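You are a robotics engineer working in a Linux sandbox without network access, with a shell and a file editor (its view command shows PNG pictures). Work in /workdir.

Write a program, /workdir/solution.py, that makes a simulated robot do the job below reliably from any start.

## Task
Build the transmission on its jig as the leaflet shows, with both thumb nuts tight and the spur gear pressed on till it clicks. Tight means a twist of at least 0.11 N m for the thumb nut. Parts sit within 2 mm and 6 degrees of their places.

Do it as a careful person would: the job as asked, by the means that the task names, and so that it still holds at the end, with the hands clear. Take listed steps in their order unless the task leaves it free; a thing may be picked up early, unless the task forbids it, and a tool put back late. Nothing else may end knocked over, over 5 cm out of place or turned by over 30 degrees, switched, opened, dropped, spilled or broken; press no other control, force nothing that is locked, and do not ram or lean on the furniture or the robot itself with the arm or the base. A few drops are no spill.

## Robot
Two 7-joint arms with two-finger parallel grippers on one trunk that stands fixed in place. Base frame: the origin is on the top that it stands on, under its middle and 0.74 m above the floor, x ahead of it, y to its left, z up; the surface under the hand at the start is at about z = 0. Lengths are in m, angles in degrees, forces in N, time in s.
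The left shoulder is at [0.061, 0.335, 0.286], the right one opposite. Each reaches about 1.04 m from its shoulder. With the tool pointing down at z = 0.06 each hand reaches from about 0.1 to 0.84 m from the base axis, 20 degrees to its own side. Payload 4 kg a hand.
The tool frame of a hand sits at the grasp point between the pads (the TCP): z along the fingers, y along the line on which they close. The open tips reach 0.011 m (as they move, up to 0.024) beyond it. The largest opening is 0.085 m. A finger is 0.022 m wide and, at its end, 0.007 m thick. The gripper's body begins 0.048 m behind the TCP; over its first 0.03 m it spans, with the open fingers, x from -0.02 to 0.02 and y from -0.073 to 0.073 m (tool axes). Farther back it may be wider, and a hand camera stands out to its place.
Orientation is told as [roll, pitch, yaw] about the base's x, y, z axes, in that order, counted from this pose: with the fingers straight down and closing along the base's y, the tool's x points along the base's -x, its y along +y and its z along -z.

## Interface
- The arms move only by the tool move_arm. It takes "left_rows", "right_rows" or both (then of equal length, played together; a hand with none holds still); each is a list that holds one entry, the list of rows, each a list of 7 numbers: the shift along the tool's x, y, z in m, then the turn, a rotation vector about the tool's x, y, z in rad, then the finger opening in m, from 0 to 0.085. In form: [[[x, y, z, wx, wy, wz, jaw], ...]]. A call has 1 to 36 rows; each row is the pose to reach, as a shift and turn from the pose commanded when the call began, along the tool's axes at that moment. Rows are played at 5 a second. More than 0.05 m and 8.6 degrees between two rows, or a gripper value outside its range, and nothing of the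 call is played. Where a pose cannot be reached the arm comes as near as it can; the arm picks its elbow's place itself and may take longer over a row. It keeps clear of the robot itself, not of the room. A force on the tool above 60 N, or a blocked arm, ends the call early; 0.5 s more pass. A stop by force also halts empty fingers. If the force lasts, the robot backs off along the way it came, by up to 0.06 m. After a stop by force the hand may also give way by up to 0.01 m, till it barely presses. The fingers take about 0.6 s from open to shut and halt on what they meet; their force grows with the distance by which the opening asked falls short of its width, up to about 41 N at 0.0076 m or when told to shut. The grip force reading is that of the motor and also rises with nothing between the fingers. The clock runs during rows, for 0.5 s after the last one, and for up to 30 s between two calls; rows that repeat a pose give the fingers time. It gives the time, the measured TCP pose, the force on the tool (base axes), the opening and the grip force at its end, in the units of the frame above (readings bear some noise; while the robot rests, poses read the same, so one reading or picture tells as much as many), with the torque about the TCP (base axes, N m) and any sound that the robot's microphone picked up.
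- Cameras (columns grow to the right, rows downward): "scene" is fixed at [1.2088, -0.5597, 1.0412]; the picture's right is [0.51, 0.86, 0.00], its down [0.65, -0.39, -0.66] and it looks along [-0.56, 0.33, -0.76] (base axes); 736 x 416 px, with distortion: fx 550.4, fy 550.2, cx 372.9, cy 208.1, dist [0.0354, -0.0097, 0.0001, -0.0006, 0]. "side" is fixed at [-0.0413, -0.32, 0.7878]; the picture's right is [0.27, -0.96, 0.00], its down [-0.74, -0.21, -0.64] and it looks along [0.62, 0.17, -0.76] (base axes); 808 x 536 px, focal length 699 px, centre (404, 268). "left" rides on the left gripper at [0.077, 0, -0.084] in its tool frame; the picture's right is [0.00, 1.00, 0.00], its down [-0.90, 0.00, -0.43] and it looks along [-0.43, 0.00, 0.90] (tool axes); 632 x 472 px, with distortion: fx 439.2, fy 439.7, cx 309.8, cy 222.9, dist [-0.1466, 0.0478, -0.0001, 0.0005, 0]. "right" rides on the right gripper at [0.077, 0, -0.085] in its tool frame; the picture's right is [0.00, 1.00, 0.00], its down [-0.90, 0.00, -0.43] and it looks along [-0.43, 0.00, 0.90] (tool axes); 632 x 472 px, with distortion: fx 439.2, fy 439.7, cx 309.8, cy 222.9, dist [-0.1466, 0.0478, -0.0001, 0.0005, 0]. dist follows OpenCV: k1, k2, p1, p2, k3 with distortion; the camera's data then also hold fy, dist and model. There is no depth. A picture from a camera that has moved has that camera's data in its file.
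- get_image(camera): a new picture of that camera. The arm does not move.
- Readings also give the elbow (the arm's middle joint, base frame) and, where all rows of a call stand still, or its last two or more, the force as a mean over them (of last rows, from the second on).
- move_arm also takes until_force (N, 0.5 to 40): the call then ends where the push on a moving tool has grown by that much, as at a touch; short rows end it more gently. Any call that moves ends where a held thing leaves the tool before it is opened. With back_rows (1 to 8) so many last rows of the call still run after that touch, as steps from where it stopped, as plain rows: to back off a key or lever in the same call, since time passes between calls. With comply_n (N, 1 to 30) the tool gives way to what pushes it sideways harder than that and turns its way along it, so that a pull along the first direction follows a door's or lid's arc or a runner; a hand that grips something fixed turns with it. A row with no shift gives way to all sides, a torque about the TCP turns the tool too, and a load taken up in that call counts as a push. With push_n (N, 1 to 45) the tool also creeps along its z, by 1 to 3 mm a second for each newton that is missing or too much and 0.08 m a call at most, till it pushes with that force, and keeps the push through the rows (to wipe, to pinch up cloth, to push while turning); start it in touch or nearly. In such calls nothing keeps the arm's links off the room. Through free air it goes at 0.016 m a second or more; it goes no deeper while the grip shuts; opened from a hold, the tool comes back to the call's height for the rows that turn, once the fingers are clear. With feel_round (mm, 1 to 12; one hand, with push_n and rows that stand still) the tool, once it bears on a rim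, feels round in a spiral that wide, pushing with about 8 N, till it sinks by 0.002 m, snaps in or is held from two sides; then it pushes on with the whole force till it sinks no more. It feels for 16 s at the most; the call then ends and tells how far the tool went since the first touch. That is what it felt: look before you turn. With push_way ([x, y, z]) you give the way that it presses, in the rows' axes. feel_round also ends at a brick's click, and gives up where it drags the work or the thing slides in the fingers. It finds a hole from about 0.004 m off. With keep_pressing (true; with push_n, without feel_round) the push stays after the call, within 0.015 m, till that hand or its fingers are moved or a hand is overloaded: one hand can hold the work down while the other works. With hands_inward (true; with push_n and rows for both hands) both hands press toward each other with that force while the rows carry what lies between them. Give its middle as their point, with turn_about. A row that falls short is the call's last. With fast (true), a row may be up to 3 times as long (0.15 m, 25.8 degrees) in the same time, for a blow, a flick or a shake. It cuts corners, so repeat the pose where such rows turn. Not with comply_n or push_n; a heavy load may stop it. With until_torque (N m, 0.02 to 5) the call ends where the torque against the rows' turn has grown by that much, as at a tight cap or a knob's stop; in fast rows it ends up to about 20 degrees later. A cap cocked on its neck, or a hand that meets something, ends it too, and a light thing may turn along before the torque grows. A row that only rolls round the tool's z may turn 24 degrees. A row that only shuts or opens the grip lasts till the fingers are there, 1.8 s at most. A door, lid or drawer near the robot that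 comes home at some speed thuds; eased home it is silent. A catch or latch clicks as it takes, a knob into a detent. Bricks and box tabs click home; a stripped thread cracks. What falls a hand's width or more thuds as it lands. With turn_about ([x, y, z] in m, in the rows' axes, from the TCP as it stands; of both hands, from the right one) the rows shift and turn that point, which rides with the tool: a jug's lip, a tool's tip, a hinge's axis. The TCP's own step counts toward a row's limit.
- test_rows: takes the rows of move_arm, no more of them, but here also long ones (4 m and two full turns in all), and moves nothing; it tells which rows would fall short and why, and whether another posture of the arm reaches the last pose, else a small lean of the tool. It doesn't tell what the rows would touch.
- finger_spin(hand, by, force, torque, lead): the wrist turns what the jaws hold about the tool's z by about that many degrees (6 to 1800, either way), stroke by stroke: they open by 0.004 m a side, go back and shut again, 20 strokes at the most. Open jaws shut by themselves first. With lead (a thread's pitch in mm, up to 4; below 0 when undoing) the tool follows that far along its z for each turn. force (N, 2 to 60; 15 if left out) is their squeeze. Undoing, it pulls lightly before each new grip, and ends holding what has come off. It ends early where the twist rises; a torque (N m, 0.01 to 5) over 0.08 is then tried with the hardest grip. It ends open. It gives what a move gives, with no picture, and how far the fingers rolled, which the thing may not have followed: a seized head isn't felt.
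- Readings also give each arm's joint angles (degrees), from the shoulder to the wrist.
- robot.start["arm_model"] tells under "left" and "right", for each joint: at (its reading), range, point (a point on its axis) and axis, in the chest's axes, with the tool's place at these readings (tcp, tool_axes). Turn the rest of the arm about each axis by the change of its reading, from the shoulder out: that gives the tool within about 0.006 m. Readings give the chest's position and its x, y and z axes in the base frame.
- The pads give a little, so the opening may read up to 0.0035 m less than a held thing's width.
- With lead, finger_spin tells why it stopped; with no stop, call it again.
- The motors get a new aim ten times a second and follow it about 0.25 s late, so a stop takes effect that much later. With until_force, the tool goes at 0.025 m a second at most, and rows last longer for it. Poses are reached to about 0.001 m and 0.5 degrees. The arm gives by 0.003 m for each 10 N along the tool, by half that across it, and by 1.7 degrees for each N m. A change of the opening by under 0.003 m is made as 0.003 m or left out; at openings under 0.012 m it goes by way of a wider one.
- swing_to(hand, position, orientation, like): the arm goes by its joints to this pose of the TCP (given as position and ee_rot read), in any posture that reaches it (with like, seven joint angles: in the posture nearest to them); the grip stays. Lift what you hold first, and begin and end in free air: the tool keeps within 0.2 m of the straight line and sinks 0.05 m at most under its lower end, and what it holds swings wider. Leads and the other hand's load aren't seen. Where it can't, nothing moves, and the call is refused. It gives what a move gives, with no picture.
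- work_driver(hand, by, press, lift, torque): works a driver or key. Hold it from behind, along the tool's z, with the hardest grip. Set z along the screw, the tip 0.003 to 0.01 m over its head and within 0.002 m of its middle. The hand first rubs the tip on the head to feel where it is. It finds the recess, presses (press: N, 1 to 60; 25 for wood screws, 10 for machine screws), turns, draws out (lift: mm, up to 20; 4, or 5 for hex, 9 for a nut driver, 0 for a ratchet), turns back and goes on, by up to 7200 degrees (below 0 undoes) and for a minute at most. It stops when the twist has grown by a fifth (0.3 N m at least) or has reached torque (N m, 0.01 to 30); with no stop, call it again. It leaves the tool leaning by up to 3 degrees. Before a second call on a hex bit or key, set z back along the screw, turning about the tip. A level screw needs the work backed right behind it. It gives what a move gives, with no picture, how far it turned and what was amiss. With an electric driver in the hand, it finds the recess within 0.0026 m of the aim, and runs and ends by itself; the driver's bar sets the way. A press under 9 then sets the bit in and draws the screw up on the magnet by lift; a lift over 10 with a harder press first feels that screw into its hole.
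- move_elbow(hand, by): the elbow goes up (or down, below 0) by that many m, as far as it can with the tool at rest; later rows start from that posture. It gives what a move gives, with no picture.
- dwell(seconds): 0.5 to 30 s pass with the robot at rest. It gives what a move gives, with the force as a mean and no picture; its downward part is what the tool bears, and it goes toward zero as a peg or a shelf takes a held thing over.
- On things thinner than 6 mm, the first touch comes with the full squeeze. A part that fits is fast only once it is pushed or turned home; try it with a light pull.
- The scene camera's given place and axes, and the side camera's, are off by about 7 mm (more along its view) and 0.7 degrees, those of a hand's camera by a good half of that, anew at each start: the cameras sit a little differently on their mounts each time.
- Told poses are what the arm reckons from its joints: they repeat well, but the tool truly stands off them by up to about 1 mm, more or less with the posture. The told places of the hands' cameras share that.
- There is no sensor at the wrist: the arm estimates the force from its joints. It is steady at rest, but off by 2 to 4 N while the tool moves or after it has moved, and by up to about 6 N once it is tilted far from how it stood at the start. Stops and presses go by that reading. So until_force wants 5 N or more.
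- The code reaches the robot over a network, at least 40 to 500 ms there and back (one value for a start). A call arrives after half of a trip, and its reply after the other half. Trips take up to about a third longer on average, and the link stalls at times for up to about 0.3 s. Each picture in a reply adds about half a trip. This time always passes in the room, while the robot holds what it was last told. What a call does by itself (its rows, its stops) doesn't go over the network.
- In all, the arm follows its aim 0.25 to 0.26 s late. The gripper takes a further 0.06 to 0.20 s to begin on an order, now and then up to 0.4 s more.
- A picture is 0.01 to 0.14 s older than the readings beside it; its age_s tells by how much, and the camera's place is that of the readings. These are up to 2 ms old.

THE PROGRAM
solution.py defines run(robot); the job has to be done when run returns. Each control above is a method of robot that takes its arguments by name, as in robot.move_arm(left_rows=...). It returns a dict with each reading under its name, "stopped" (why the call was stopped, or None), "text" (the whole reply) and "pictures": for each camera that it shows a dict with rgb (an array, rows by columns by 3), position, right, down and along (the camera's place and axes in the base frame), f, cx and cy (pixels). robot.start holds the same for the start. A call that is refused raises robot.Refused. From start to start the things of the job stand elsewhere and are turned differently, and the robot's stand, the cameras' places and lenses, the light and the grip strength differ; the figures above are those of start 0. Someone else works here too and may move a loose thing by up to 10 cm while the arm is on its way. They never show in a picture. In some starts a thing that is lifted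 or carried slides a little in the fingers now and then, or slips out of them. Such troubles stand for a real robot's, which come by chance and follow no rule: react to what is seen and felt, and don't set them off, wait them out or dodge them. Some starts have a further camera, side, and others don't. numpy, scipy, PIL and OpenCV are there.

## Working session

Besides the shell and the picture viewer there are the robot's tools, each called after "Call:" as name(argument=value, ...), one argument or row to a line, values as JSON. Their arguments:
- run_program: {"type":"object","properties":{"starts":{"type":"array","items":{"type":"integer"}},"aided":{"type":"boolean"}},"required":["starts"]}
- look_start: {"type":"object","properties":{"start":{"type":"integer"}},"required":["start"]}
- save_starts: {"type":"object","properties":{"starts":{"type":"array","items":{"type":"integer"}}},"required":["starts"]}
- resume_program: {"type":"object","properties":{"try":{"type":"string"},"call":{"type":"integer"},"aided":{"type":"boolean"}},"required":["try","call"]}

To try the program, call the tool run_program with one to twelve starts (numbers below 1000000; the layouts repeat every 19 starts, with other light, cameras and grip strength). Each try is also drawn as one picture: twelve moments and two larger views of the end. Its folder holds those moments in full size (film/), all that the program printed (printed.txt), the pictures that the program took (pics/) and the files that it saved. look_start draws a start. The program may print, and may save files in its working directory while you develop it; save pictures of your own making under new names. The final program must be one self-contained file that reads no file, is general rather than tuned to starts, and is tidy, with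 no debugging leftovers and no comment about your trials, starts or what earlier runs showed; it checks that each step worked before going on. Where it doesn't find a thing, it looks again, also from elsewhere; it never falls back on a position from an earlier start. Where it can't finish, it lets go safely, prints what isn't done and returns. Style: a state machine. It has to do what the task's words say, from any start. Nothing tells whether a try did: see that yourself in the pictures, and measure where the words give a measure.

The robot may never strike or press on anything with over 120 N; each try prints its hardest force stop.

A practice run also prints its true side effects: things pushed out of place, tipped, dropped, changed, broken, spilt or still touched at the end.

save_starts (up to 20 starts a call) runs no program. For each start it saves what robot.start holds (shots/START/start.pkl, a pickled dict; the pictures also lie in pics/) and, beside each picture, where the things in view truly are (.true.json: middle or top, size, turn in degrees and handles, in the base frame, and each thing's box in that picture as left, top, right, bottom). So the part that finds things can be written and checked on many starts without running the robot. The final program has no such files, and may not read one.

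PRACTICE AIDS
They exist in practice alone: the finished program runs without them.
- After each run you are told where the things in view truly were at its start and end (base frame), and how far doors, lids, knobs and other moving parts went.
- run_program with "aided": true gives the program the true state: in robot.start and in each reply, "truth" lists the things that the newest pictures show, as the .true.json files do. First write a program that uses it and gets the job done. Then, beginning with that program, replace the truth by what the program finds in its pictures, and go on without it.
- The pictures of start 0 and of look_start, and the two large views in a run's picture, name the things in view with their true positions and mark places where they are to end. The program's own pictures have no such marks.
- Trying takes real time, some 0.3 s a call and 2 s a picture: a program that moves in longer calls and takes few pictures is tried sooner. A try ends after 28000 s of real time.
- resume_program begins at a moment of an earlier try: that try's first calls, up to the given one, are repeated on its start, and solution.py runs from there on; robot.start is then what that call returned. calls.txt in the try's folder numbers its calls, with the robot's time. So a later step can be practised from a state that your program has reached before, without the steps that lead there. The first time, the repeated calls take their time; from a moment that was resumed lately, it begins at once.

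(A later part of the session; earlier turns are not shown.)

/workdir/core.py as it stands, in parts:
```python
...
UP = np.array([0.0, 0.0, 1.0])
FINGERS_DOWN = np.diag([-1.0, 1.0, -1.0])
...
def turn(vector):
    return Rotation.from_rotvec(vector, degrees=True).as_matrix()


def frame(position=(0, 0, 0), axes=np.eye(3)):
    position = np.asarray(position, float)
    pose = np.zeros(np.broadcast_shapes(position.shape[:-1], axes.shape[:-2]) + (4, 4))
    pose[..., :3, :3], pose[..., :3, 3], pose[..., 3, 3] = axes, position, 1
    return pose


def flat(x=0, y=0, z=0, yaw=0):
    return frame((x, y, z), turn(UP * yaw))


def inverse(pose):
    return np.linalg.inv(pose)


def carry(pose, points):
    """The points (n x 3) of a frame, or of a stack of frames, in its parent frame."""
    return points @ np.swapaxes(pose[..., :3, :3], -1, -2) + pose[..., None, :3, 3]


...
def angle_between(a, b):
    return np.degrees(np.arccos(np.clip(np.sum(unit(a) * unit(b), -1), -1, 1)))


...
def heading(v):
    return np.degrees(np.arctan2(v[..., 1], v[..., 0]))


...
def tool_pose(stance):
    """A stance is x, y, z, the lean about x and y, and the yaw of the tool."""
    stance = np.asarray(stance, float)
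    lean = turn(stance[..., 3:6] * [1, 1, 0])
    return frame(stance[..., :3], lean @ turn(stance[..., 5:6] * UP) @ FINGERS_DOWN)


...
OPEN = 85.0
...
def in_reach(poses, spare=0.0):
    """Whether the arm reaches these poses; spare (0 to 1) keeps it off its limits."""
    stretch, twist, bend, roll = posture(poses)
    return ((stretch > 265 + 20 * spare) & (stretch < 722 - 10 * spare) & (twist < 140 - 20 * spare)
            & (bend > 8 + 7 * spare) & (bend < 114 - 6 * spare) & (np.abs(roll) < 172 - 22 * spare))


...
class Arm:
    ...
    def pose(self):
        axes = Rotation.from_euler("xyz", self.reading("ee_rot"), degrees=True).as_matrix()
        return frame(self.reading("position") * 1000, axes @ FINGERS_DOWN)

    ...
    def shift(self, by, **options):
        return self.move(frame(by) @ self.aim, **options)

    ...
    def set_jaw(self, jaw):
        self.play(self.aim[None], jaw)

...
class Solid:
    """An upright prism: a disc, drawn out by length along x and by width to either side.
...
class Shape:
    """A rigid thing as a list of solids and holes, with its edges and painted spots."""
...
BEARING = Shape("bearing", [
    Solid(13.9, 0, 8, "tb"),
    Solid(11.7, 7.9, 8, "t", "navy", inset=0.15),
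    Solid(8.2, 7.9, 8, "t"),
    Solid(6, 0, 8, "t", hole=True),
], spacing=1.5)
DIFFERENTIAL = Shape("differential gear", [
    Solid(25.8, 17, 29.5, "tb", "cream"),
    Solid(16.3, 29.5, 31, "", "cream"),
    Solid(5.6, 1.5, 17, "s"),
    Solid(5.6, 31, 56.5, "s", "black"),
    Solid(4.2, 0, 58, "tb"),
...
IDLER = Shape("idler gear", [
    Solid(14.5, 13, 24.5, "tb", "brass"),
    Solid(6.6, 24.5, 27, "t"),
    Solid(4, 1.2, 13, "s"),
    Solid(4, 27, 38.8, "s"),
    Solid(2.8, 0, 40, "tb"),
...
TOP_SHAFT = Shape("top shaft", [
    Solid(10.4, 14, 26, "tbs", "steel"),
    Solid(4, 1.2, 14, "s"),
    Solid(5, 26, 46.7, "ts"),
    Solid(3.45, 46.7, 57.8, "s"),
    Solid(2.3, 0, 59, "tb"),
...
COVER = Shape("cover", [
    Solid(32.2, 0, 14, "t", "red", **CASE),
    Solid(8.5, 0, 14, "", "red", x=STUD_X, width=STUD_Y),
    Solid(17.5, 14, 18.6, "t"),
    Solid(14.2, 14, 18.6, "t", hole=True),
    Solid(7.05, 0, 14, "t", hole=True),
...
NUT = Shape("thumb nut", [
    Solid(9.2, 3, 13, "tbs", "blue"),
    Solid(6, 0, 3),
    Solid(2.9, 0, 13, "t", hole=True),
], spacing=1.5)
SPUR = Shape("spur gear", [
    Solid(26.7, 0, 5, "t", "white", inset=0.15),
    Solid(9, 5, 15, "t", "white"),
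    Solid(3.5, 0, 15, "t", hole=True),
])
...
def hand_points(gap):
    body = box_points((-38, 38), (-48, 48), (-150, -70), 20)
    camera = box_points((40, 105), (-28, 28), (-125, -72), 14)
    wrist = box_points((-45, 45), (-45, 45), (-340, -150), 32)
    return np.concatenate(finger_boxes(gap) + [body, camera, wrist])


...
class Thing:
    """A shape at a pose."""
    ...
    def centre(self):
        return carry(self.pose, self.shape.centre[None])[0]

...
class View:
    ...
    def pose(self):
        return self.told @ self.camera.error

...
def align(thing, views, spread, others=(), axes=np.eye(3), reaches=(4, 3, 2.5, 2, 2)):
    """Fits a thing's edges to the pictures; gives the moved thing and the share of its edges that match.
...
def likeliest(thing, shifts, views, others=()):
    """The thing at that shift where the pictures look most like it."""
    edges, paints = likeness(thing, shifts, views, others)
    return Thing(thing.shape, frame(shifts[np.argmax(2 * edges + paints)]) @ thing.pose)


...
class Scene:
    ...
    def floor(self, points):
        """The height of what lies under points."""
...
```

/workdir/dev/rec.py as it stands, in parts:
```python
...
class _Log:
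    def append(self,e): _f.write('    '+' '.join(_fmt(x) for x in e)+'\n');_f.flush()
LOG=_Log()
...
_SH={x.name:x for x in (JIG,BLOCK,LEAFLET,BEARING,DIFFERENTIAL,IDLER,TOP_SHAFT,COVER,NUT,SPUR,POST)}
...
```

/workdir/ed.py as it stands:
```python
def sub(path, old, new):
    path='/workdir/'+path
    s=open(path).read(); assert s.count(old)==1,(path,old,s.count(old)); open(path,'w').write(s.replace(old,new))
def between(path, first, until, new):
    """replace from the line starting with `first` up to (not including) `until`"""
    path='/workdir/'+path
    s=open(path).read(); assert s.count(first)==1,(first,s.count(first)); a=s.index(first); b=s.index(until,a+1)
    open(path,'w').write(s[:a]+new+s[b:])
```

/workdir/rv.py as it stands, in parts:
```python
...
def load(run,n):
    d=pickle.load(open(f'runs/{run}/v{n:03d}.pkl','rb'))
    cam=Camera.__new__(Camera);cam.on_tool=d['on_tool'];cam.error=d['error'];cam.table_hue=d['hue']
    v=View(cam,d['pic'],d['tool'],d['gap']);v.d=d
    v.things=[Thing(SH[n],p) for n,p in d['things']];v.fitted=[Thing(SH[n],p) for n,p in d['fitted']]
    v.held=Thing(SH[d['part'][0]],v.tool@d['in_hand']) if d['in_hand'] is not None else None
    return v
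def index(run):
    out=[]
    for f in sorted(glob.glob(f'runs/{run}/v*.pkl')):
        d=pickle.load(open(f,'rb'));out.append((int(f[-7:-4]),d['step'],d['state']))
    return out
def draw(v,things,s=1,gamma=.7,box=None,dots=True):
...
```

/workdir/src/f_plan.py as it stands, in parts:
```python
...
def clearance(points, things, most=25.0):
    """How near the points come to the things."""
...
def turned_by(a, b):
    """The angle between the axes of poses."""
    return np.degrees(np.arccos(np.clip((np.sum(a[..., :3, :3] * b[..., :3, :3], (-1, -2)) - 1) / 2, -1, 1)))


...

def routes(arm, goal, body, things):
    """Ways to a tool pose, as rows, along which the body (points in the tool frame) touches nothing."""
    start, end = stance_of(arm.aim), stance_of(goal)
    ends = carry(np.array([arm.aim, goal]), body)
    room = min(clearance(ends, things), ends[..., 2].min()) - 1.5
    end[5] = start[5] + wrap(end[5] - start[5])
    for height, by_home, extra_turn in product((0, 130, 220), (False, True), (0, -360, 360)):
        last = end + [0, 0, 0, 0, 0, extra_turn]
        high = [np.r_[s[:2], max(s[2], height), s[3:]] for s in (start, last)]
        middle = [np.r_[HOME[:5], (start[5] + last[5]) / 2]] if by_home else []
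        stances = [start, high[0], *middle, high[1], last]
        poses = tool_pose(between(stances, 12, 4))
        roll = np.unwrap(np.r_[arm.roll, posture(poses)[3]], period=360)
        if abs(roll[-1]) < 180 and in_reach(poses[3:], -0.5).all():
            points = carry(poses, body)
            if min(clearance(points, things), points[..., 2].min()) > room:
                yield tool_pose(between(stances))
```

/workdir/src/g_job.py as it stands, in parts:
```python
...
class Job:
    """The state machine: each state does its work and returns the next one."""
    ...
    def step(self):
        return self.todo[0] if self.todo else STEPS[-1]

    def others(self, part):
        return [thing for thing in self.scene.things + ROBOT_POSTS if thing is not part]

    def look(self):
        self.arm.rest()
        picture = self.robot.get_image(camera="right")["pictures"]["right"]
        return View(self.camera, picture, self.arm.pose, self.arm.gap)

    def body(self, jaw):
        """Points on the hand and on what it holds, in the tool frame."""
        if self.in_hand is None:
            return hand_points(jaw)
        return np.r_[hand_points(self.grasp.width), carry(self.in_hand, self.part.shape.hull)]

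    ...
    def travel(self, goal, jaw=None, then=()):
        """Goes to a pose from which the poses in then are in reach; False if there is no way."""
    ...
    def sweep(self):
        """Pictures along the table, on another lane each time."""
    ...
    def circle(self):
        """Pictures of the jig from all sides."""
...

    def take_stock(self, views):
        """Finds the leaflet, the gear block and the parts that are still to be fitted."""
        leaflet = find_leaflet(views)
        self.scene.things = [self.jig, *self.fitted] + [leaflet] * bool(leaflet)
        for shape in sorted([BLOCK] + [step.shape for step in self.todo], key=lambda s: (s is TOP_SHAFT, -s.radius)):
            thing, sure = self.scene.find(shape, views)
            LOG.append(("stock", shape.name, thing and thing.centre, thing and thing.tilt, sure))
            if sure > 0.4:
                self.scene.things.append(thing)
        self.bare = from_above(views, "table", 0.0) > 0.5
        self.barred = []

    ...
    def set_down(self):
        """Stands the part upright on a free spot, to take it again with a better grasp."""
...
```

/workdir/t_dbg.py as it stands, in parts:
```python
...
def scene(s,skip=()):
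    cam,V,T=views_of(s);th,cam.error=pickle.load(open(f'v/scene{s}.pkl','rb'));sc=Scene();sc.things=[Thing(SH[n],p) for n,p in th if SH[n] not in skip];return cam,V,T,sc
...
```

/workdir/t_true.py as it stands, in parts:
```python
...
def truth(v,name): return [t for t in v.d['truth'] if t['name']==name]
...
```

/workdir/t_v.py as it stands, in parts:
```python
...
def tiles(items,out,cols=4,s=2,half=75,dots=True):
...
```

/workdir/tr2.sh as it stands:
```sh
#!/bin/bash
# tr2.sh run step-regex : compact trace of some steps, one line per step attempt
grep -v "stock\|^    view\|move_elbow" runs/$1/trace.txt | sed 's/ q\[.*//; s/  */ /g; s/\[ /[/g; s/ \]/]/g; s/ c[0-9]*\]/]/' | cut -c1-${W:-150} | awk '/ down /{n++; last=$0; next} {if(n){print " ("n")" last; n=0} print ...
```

View /workdir/v/a.png

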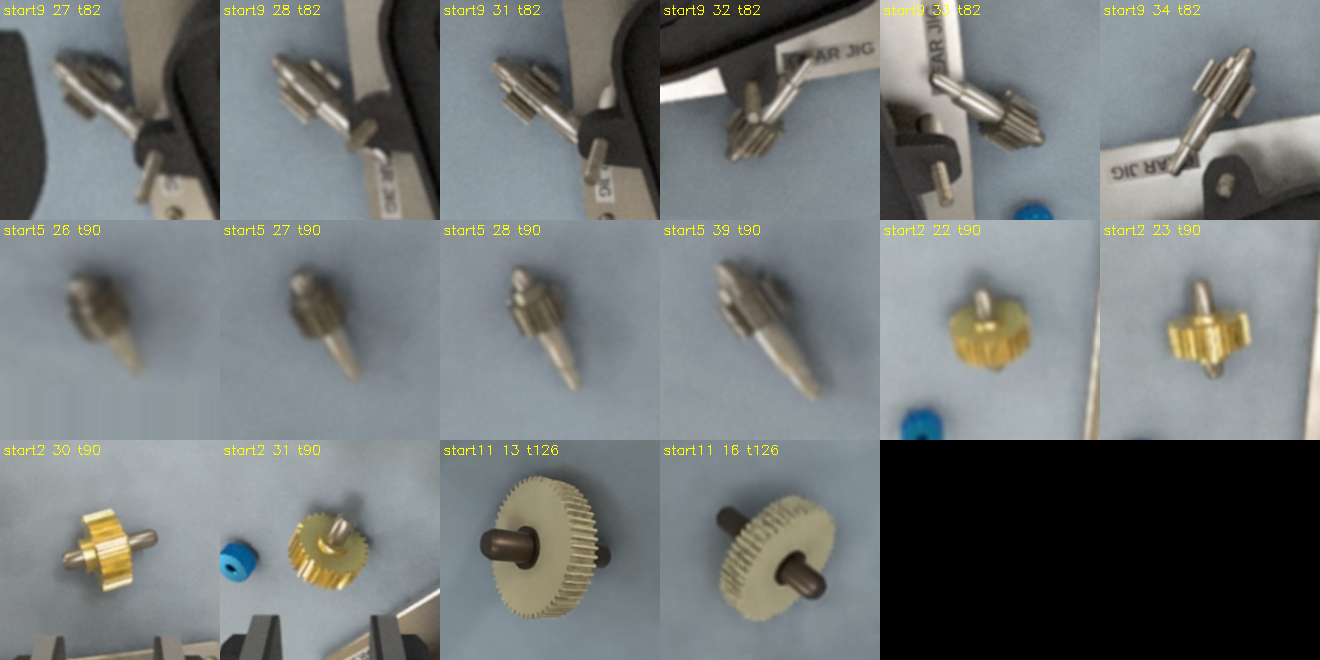

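```bash
cd /workdir && python3 - <<'E'
import cv2,numpy as np,glob
from rv import *
ims=[cv2.imread(glob.glob(f'shots/{s}/pics/*scene.png')[0]) for s in (11,5)]
top=np.hstack(ims)
vs=[cv2.resize(draw(load('020_start5',n),[],dots=False)[...,::-1],(368,275),interpolation=cv2.INTER_AREA) for n in (25,26,27,28,29,30,31,32)]
cv2.imwrite('v/a.png',np.vstack([top,np.hstack(vs[:4]),np.hstack(vs[4:])]))
E
ls runs/020_start5 | head -20 | tr '\n' ' '; ls runs/020_start5/film
```

```text
calls.txt film film.png pics printed.txt solution.py states.pkl trace.txt v000.pkl v001.pkl v002.pkl v003.pkl v004.pkl v005.pkl v006.pkl v007.pkl v008.pkl v009.pkl v010.pkl v011.pkl 00_0s.png
01_39s.png
02_89s.png
03_113s.png
04_158s.png
05_223s.png
06_329s.png
07_461s.png
08_665s.png
09_783s.png
10_915s.png
11_1042s.png
```

View /workdir/v/a.png

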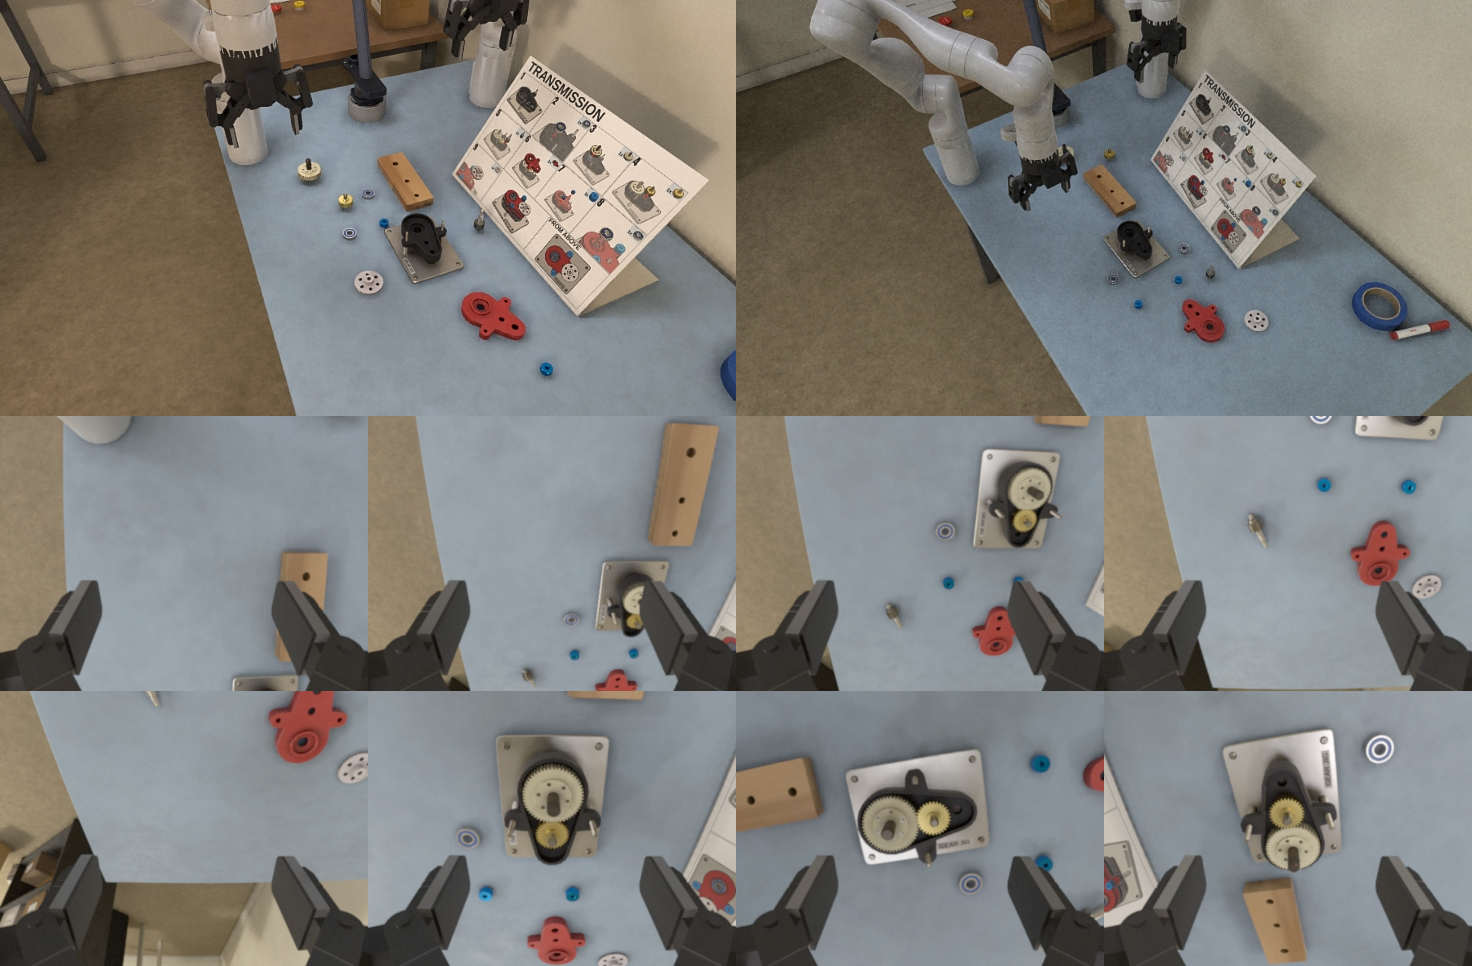

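```bash
cd /workdir && for r in runs/020_*; do echo -n "${r:9} "; W=130 N=70 ./tr2.sh ${r:5} 'cover: offer' | cut -d: -f2- | cut -c1-260 | head -2; done; W=130 N=70 ./tr2.sh 020_start10 'top shaft' | cut -c1-900 | head -8; grep -A22 'cover: offer' runs/020_start15/trace.txt | cut -c1-100 | head -22
```

```text
start0  offer | slid 0.00 | jig [-0.33 -0.1 0.23] 0.04 0.81 | (16) down [0.13 0.26 -0.64] [1.4 3.3 3.9] | height 43.36
start1  offer | slid 0.00 | jig [-0.72 0.17 0.11] -0.06 0.86 | (16) down [0.54 0.39 -0.21] [-0.7 0.8 3.] | height 43.79
start10  offer | slid 0.00 | jig [-0.46 -0.3 0.13] 0.14 0.92 | (16) down [0.48 0.46 -0.31] [1. -2. 4.7] | height 43.69
start11 start12  offer | slid 0.00 | jig [-0.3 -0.19 0.16] -0.01 0.86 | (16) down [-0.14 0.32 -0.49] [-0.7 -1.8 4.] | height 43.51
start15  offer | slid 9.06 | hold [-0.52 0.1 -1.15] 2.33 0.75 | jig [-0.59 -0.02 -0.02] -0.23 0.97 | (12) down [0.71 -0.53 12.92] [1.4 -2.7 11.6] | height 56.92
start2 start3  offer | slid 0.00 | jig [-0.33 -0.07 0.36] 0.01 0.81 | (16) down [0.88 0.59 -0.23] [0. -1.7 3.4] | height 43.77
start4  offer | slid 0.00 | jig [-0.44 -0.24 0.19] -0.28 0.93 | (16) down [0.79 0.39 -0.04] [-0.1 -1. 3.5] | height 43.96
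start5 start6  offer | slid 5.39 | hold [-0.8 0.04 -0.19] 1.28 0.88 | jig [-0.32 0.16 -0.02] -0.10 0.86 | (16) down [0.5 0.13 0.25] [0.9 -0.4 3.3] | height 44.25
start9 [145 t219] top shaft: choose | grasp [519. -139. 55. 0. 0. -165.] 25.90 True 0.60
[147 t222] top shaft: inspect | seen [-0.5 -0.55 0.01] 0.02 0.82
[149 t223] top shaft: pick
[155 t233] top shaft: bring
[158 t239] top shaft: offer | slid 0.00 | jig [-0.04 -0.22 0.08] 0.11 0.96 | (3) down [0.54 0.32 7.53] [-1.9 -0.3 7.4] | height 33.83 | (3) down [0.44 0.31 7.73] [-1.3 -0.5 7.4] | height 34.03 | (3) down [1.04 0.12 10.13] [1.4 -2.1 7.5] | height 36.43 | (4) down [0.34 0.02 7.63] [-0.9 -1.3 10.] | height 33.93 | (3) down [0.23 0.02 7.33] [-2.2 0. 6.4] | height 33.63 | (3) down [0.54 0.51 7.73] [-2. -0.6 7.2] | height 34.03 | (2) down [1.04 0.32 10.53] [1.4 -0.4 8.2] | height 36.83 | TROUBLE Trouble the part does not go into its seat
[208 t303] top shaft: recover
[210 t306] top shaft: set_down | (5) down [0.2 0.16 0.12] [-1.4 1.2 4.7] | stood [0.39 0.26 0.12]
[221 t323] top shaft: choose | grasp [590. -220. 55. 0. -0. 180.] 25.90 True 0.02
[186 t215 c23] cover: offer q[ 26.  36. -10.  95.   7.  50. -40.]
    view 27
    slid 9.06
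    hold [-0.52  0.1  -1.15] 2.33 0.75
    jig [-0.59 -0.02 -0.02] -0.23 0.97
    down [ 0.31 -0.03 34.92] [-0.8 -0.2  0.8]
    down [-0.39  0.47 32.72] [-0.2  0.4  0.5]
    down [ 0.11 -0.53 30.12] [-0.6  1.4  0.6]
    down [-0.39  0.47 27.82] [ 0.8 -0.3  0.7]
    down [ 0.11  0.17 25.32] [-0.4 -0.9  2.1]
    down [ 0.31  0.27 24.92] [-0.3  0.   4.5]
    down [ 0.11  0.27 23.32] [-1.  -0.7  6.2]
    down [ 0.21  0.07 20.72] [-1.1 -0.8  7.6]
    down [ 0.21  0.07 17.82] [ 1.  -2.   8.5]
    down [ 0.11 -0.73 15.32] [ 2.6 -0.6  7.3]
    down [ 0.81 -0.73 13.12] [ 2.5 -0.9  7.6]
    down [ 0.71 -0.53 12.92] [ 1.4 -2.7 11.6]
    height 56.92
[205 t234 c23] cover: press q[ 27.  35.  -9.  97.   9.  47. -44.]
    down [-0.14  0.06 22.75] [-1.3 -0.8  5. ]
    down [-0.14  0.16 22.65] [-2.4 -1.5  8.5]
    down [-0.14  0.26 22.65] [-3.6 -2.2 12.2]
```

```bash
cd /workdir && python3 - <<'E'
from t_v import *
tiles([('020_start15','cover','pick',0),('020_start15','cover','offer',0),('020_start15','cover','recover',0),('020_start15','cover','recover',1),('020_start10','top shaft','inspect',0),('020_start10','top shaft','pick',0),('020_start10','top shaft','offer',0),('020_start10','top shaft','offer',1)][:2]+[('020_start10','top shaft','inspect',0),('020_start10','top shaft','offer',0)],'v/a.png',s=2,half=90)
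import cv2
a=cv2.imread('v/a.png')
ims=[cv2.resize(draw(load('020_start15',n),[],dots=False)[...,::-1],(480,360)) for n in (28,29,36)]
cv2.imwrite('v/a.png',np.vstack([a,np.hstack(ims)]))
E
```

```text
(no output)
```

View /workdir/v/a.png

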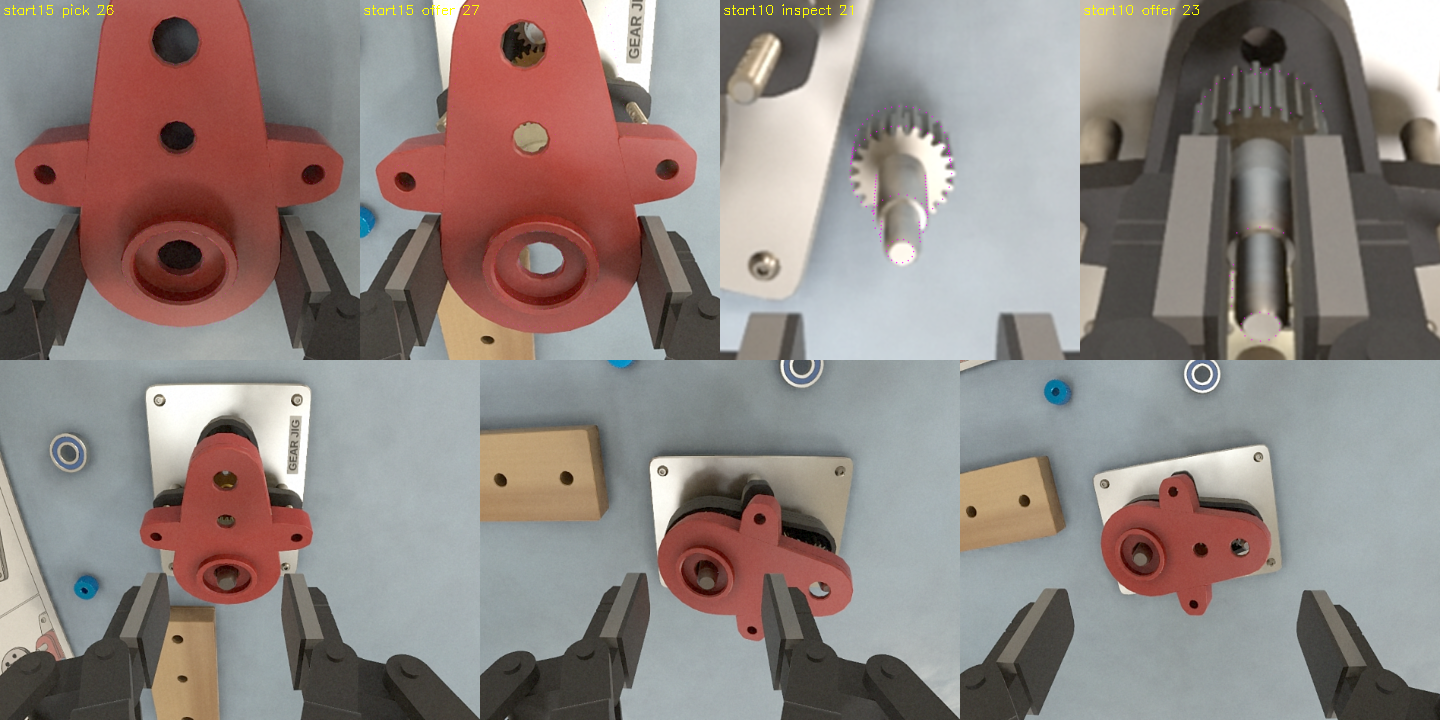

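```bash
cd /workdir && python3 - <<'E'
from t_true import *
for n in (21,22,23,24,25,26,27,28):
    v=load('020_start10',n)
    print(n,v.d['state'],'est',(v.held or Thing(TOP_SHAFT,v.d['part'][1])).centre,[(t['name'][:5],t['centre'],t['tilt']) for t in v.d['truth'] if t['name'] in('top shaft','idler gear','differential gear')],v.d['work'][:3,3])
print([t for t in v.d['truth'] if 'jig' in t['name'] or 'case' in t['name']])
for run,n in (('020_start15',27),('020_start6',[k for k,a,b in index('020_start6') if a=='cover' and b=='offer'][0])):
    v=load(run,n);print(truth(v,'gear cover'));axes=v.tool[:3,:3]
    for sag in (-2,0,2,4,6,8):
        ih=frame((0,0,12))@frame(axes=turn([0,sag,0]))@frame((0,0,-12))@v.d['in_hand']
        sh=np.array(list(product(np.arange(-2,2.1,.5),[0],np.arange(-1,4.1,.5))))@axes.T
        g=likeliest(Thing(COVER,v.tool@ih),sh,[v])
        s,m=align(g,[v],[1,.3,2,.3,3,1],axes=axes,reaches=(6,5,4,3,2.5,2,2))
        print(sag,s.centre,s.pose[:3,2],round(s.tilt,1),round(m,2))
E
```

```text
21 inspect est [ 519.21 -138.77   29.61] [('diffe', [0.515, -0.07, 0.05], 0), ('idler', [0.555, -0.07, 0.046], 0), ('top s', [0.519, -0.139, 0.03], 0)] [514.01 -69.99   0.07]
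22 pick est [ 518.7  -139.32   29.62] [('diffe', [0.515, -0.07, 0.05], 0), ('idler', [0.555, -0.07, 0.046], 0), ('top s', [0.519, -0.139, 0.03], 0)] [514.01 -69.99   0.07]
23 offer est [579.76 -69.68  77.42] [('diffe', [0.515, -0.07, 0.05], 0), ('idler', [0.555, -0.07, 0.046], 0), ('top s', [0.58, -0.069, 0.077], 0)] [514.01 -69.99   0.07]
24 inspect est [ 590.  -220.    29.5] [('diffe', [0.515, -0.07, 0.05], 0), ('idler', [0.555, -0.07, 0.046], 0), ('top s', [0.591, -0.22, 0.03], 0)] [514.06 -70.17   0.08]
25 pick est [ 590.4  -219.69   29.5 ] [('diffe', [0.515, -0.07, 0.05], 0), ('idler', [0.555, -0.07, 0.046], 0), ('top s', [0.591, -0.219, 0.03], 0)] [514.06 -70.17   0.08]
26 offer est [579.25 -70.23  77.21] [('diffe', [0.515, -0.07, 0.05], 0), ('idler', [0.555, -0.07, 0.046], 0), ('top s', [0.58, -0.07, 0.077], 1)] [514.06 -70.17   0.08]
27 check est [ 590.4  -219.69   29.5 ] [('diffe', [0.515, -0.07, 0.05], 0), ('idler', [0.555, -0.07, 0.046], 0), ('top s', [0.58, -0.07, 0.056], 0)] [513.69 -70.1    0.06]
28 inspect est [870.89 -88.45  29.42] [('diffe', [0.515, -0.07, 0.05], 0), ('idler', [0.555, -0.07, 0.046], 0), ('top s', [0.58, -0.07, 0.056], 0)] [514.01 -69.93   0.04]
[]
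[{'name': 'gear cover', 'centre': [0.488, -0.069, 0.1], 'size': [0.116, 0.093, 0.019], 'yaw': 3.0, 'tilt': 3, 'foot_top_z': [0.087, 0.113]}]
-2 [488.52 -70.01 101.02] [0.04 0.   1.  ] 2.5 0.66
0 [487.42 -69.94  99.58] [0.06 0.   1.  ] 3.2 0.62
2 [488.62 -69.84 102.12] [0.01 0.   1.  ] 0.8 0.64
4 [490.66 -70.13 103.85] [-0.07  0.    1.  ] 4.2 0.5
6 [489.05 -69.97 102.05] [-0.1   0.    0.99] 5.7 0.49
8 [488.31 -69.74 101.19] [-0.14  0.    0.99] 8.2 0.54
[{'name': 'gear cover', 'centre': [0.538, -0.069, 0.1], 'size': [0.116, 0.093, 0.019], 'yaw': 2.0, 'tilt': 2, 'foot_top_z': [0.089, 0.111]}]
-2 [539.11 -68.85 100.15] [ 0.02 -0.    1.  ] 1.1 0.76
0 [539.05 -68.81 100.12] [ 0.02 -0.    1.  ] 1.0 0.8
2 [539.04 -68.79 100.15] [ 0.02 -0.    1.  ] 1.0 0.82
4 [540.49 -69.22 102.02] [-0.04 -0.    1.  ] 2.1 0.55
6 [540.03 -69.14 101.19] [-0.07 -0.    1.  ] 4.3 0.51
8 [539.21 -69.07 100.19] [-0.11 -0.    0.99] 6.3 0.57
```

```bash
cd /workdir && python3 - <<'E'
from t_true import *
for run,n in (('020_start15',27),('020_start6',[k for k,a,b in index('020_start6') if a=='cover' and b=='offer'][0])):
    v=load(run,n);axes=v.tool[:3,:3];out=[]
    for sag,yaw in product((-4,-2,0,2),(-4,-2,0,2,4)):
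        ih=frame((0,0,12))@frame(axes=turn([0,sag,yaw]))@frame((0,0,-12))@v.d['in_hand']
        sh=np.array(list(product(np.arange(-2,2.1,.5),[0],np.arange(-1,4.1,.5))))@axes.T
        g=likeliest(Thing(COVER,v.tool@ih),sh,[v])
        s,m=align(g,[v],[1.5,.5,2,1,3,3],axes=axes,reaches=(6,5,4,3,2.5,2,2))
        out.append((round(m,2),sag,yaw,s.centre,s.pose[:3,2],round(heading(s.pose[:3,0]),1),(inverse(v.tool)@s.pose-v.d['in_hand'])[:3,3]))
    for o in sorted(out,key=lambda o:-o[0])[:6]: print(*o)
E
for r in runs/020_* runs/017_*; do W=130 N=170 ./tr2.sh ${r:5} ': offer' | awk -v r=${r:5} '{n=gsub(/height/,"height"); if(n>1) print r, $3,$4, n}'; done;  for r in runs/020_* runs/017_*; do W=130 N=170 ./tr2.sh ${r:5} ': offer' ; done | wc -l; grep -h slid runs/020_*/trace.txt | sort | uniq -c | sort -k3 -n | tr '\n' ' '
```

```text
0.92 -4 -4 [487.32 -68.76  99.48] [0.06 0.01 1.  ] 2.6 [-2.21 -0.04  0.41]
0.92 -4 -2 [487.35 -68.79  99.55] [0.06 0.01 1.  ] 2.6 [-2.17  0.    0.37]
0.92 -2 -2 [487.4  -68.79  99.63] [0.05 0.01 1.  ] 2.6 [-2.11  0.    0.31]
0.92 0 -2 [487.37 -68.79  99.59] [0.05 0.01 1.  ] 2.6 [-2.15  0.    0.35]
0.91 -2 -4 [487.32 -68.76  99.5 ] [0.06 0.01 1.  ] 2.6 [-2.2  -0.04  0.41]
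0.79 0 -4 [487.95 -68.69 100.35] [0.05 0.01 1.  ] 2.8 [-1.51 -0.01 -0.23]
0.89 -4 0 [538.59 -68.58  99.42] [0.03 0.   1.  ] 1.9 [-1.1   0.04  0.07]
0.89 -2 -2 [538.53 -68.52  99.35] [0.03 0.   1.  ] 2.0 [-1.16  0.01  0.13]
0.89 2 0 [538.63 -68.57  99.55] [0.02 0.   1.  ] 1.9 [-1.03  0.04  0.  ]
0.88 -4 -2 [538.53 -68.52  99.35] [0.03 0.   1.  ] 2.0 [-1.16  0.01  0.13]
0.86 0 0 [538.76 -68.64  99.68] [0.02 0.   1.  ] 1.8 [-0.91  0.01 -0.11]
0.84 -2 0 [538.85 -68.69  99.78] [ 0.02 -0.    1.  ] 1.7 [-0.81  0.02 -0.2 ]
020_start10 top shaft: 7
147
     74     slid 0.00       1     slid 1.00       1     slid 1.41       1     slid 3.00       1     slid 4.12       1     slid 5.39       1     slid 6.00       1     slid 9.06 
```

```bash
cd /workdir && cp -r src /tmp/src_v3
python3 - <<'E'
from ed import *
sub('src/f_plan.py','''def routes(arm, goal, body, things):''','''def viewpoints(point, camera, things):
    """Tool poses in reach from which the camera looks at a point, with the directions it looks in."""
    yaw, lean, side, far = np.array(list(product(range(0, 360, 20), (0, 15, 30, 42), range(0, 360, 45), (190, 240)))).T
    axes = turn(np.c_[lean * np.cos(np.radians(side)), lean * np.sin(np.radians(side)), 0 * lean]) @ turn(np.outer(yaw, UP))
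    eyes = frame(axes=axes @ FINGERS_DOWN) @ camera.on_tool
    tools = frame(point - eyes[:, :3, 3] - far[:, None] * eyes[:, :3, 2], axes @ FINGERS_DOWN)
    for k in np.flatnonzero(in_reach(tools, 1) & (eyes[:, 2, 2] < -0.6) & ((lean > 0) | (side == 0))):
        hand = carry(tools[k], hand_points(OPEN))
        if hand[:, 2].min() > 75 and clearance(hand, things) > 20:
            yield tools[k], eyes[k, :3, 2], lean[k] / 3 + far[k] / 5


def routes(arm, goal, body, things):''')
sub('src/g_job.py','''    def take_stock(self, views):''','''    def look_round(self, point):
        """Three pictures of a point from close by, from sides that lie well apart."""
        options, views = list(viewpoints(point, self.camera, self.others(None))), []

        def cost(option):
            apart = min([50] + [angle_between(option[1], view.pose[:3, 2]) for view in views])
            return option[2] - apart + turned_by(option[0], self.arm.aim) / 25

        for _ in range(min(8, len(options))):
            options.sort(key=cost)
            if len(views) < 3 and self.travel(options.pop(0)[0], OPEN):
                views.append(self.look())
        return views

    def take_stock(self, views):''')
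E
cat > dev/drop.py <<'E'
# practice data: drop every part once, look round it where the truth says it lies
NAMES={TOP_SHAFT:'top shaft',IDLER:'idler gear',DIFFERENTIAL:'differential gear',BEARING:'large ball bearing',COVER:'gear cover',NUT:'thumb nut',SPUR:'spur gear'}
def _drop(self):
    rng=self.__dict__.setdefault('rng',np.random.default_rng(int(self.jig.pose[0,3]*1000)));arm=self.arm
    for _ in range(40):
        near=rng.random()<.35
        p=self.jig.centre[:2]+rng.uniform(-1,1,2)*[95,85] if near else np.array([rng.uniform(300,720),rng.uniform(-270,0)])
        lean=rng.uniform(-1,1,2)*rng.choice([5,35,45])
        goal=tool_pose([*p,rng.uniform(130,160) if near else rng.uniform(80,150),*lean,rng.uniform(-180,180)])
        pts=carry(goal,self.body(0))
        if in_reach(goal[None],1)[0] and pts[:,2].min()>25 and clearance(pts,self.others(None))>15 and self.travel(goal): break
    arm.set_jaw(OPEN);self.in_hand=None;arm.shift(max(0,200-arm.aim[2,3])*UP)
    return _after(self,p)
def _after(self,p):
    self.robot.dwell(seconds=2);self.robot.get_image(camera='scene')
    shape=self.step.shape
    cs=[np.array(t['centre'])*1000 for t in self.robot.truth if t['name']==NAMES[shape]]
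    cs=[c for c in cs if not any(t.shape is shape and np.linalg.norm(t.centre-c)<5 for t in self.scene.things)]
    if cs:
        c=min(cs,key=lambda c:np.linalg.norm(c[:2]-p));LOG.append(('fallen',shape.name,c))
        if c[2]>-10:
            self._state='study';self.look_round(np.r_[c[:2]+self.rng.uniform(-6,6,2),float(self.scene.floor(c))+12])
            self.scene.things.append(Thing(Shape('blob',[Solid(shape.radius,0,c[2]+shape.radius)]),flat(*c[:2])));_SH['blob']=self.scene.things[-1].shape
    self.todo.pop(0);self.barred=[];self.setbacks=0
    if len(self.todo) in (0,5):
        self._state='search';self.searches=0;self.sweep();self.circle()
    return self.choose if self.todo else self.finish
def _recover(self):
    self.__dict__.setdefault('rng',np.random.default_rng(1))
    self.arm.set_jaw(self.arm.gap+10);self.in_hand=None;self.arm.shift(max(0,200-self.arm.aim[2,3])*UP,step=15)
    if self.part in self.scene.things: self.scene.things.remove(self.part)
    return _after(self,self.arm.aim[:2,3])
Job.bring=Job.set_down=_drop;Job.recover=_recover
_save=lambda *a:None
E
python3 build.py dev/rec.py dev/drop.py && grep -h stock runs/020_*/trace.txt | awk '{print $2, $NF}' | sort | awk '{a[$1]=a[$1]" "$2} END{for(k in a) print k, a[k]}' | cut -c1-330; for r in runs/020_*;do W=130 N=170 ./tr2.sh ${r:5} ': inspect'; done | sed 's/^\[[^]]*\] //; s/: inspect | seen//' | awk '{k=$1; if($1=="first"||$1=="second")k="nut"; for(i=1;i<=NF;i++) if($i ~ /\]$/){a[k]=a[k]" "$(i+2);break}} END{for(k in a) print k,a[k]}'
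```

```text
1586 lines
spur  0.73 0.74 0.76 0.76 0.79 0.80 0.82 0.82 0.83 0.86 0.88 0.90 0.91 0.91 0.91 0.92 0.93 0.94 0.94 0.94 0.94 0.94 0.95 0.95 0.96 0.96 0.96 0.97 0.97 0.97 0.97 0.97 0.97 0.97 0.97 0.97 0.97 0.98 0.98 0.98 0.98 0.98 0.98 0.98 0.99 0.99 0.99 0.99 0.99 0.99 0.99 1.00 1.00 1.00 1.00 1.00 1.00 1.00 1.00 1.00 1.00 1.00
idler  0.22 0.26 0.27 0.28 0.29 0.46 0.46 0.47 0.47 0.47 0.49 0.50 0.50 0.67 0.70 0.70 0.74 0.74 0.75 0.75 0.76 0.77 0.77 0.78 0.78 0.79 0.79 0.79 0.79 0.80 0.80 0.82 0.83 0.85 0.85 0.85 0.88
differential  0.73 0.74 0.74 0.75 0.75 0.76 0.77 0.77 0.77 0.77 0.78 0.78 0.78 0.80 0.80 0.83 0.84 0.84 0.87 0.89 0.90 0.91 0.92 0.95 0.95
gear  0.70 0.74 0.75 0.80 0.80 0.83 0.84 0.84 0.85 0.85 0.86 0.87 0.88 0.88 0.89 0.89 0.89 0.90 0.90 0.90 0.90 0.90 0.90 0.91 0.92 0.92 0.92 0.92 0.92 0.92 0.92 0.92 0.93 0.93 0.93 0.94 0.94 0.94 0.94 0.94 0.95 0.95 0.95 0.96 0.96 0.96 0.96 0.97 0.97 0.97 0.97 0.97 0.97 0.97 0.98 0.98 0.98 0.99 0.99 0.99 1.00 1.00
thumb  0.65 0.66 0.66 0.67 0.68 0.69 0.69 0.69 0.70 0.71 0.71 0.72 0.73 0.73 0.74 0.75 0.77 0.77 0.78 0.78 0.78 0.79 0.79 0.79 0.80 0.80 0.80 0.80 0.81 0.81 0.81 0.82 0.82 0.82 0.82 0.83 0.83 0.83 0.83 0.84 0.84 0.84 0.84 0.85 0.86 0.86 0.86 0.86 0.86 0.86 0.87 0.87 0.87 0.88 0.88 0.88 0.88 0.89 0.89 0.89 0.89 0.89 0.89 0.89 0.8
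bearing  0.24 0.77 0.79 0.79 0.81 0.81 0.81 0.82 0.82 0.82 0.82 0.82 0.82 0.83 0.83 0.83 0.84 0.84 0.85 0.85 0.85 0.85 0.86 0.86 0.87 0.87 0.87 0.88 0.88 0.88 0.89 0.89 0.89 0.90 0.91 0.92 0.92 0.92 0.92 0.93 0.93 0.93 0.94 0.94 0.94 0.94 0.94 0.94 0.95 0.95 0.95 0.96 0.96 0.96 0.96 0.96 0.96 0.96 0.96 0.96 0.96 0.96 0.96 0.96 0
top  0.31 0.34 0.34 0.35 0.36 0.36 0.37 0.37 0.38 0.38 0.41 0.41 0.42 0.44 0.46 0.49 0.50 0.52 0.53 0.56 0.58 0.58 0.59 0.61 0.63 0.66 0.71 0.74 0.74 0.76 0.78 0.78 0.78 0.78 0.79 0.79 0.79 0.79 0.79 0.79 0.80 0.80 0.80 0.81 0.81 0.81 0.81 0.82 0.82 0.82 0.82 0.83 0.83 0.83 0.85 0.85 0.85 0.86 0.86
cover  0.37 0.38 0.59 0.64 0.65 0.65 0.65 0.66 0.67 0.67 0.68 0.69 0.69 0.78 0.80 0.81 0.82 0.82 0.82 0.85 0.85 0.85 0.85 0.85 0.85 0.85 0.86 0.86 0.86 0.86 0.86 0.86 0.87 0.87 0.87 0.87 0.87 0.87 0.87 0.88 0.88 0.89 0.89 0.89 0.89 0.89 0.89 0.89 0.89 0.90 0.90 0.90 0.90 0.90 0.90 0.91 0.91 0.92 0.93 0.93 0.95
spur  1.00 0.98 1.00 0.99 0.99 0.99 0.97 0.99 1.00 1.00 0.96 1.00 1.00 0.99 1.00
idler  0.66 0.73 0.74 0.82 0.83 0.85 0.51 0.56 0.58 0.46 0.60 0.48 0.41 0.49 0.48 0.55 0.59 0.54 0.42 0.83 0.75 0.79 0.87 0.82 0.84 0.81 0.86 0.80 0.80 0.87
differential  0.87 0.70 0.79 0.77 0.01 0.72 0.81 0.70 0.75 0.88 0.75 0.78 0.88 0.81 0.70
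nut  1.00 0.96 0.98 0.99 0.95 1.00 0.96 1.00 1.00 0.94 0.98 0.99 0.98 0.95 0.99 0.96 0.95 1.00 0.96 0.99
lower  0.95 0.98 0.95 0.97 0.95 0.95 0.96 0.94 0.94 0.98 0.91 0.97 0.97 0.97 0.98
upper  0.92 0.92 0.96 0.91 0.95 0.96 0.90 0.93 0.97 0.94
top  0.76 0.88 0.86 0.82 0.88 0.72 0.88 0.76 0.87 0.69 0.00 0.55 0.77 0.37 0.00
cover  0.96 0.96 0.91 0.97 0.93 0.97 0.95 0.96 0.96
```

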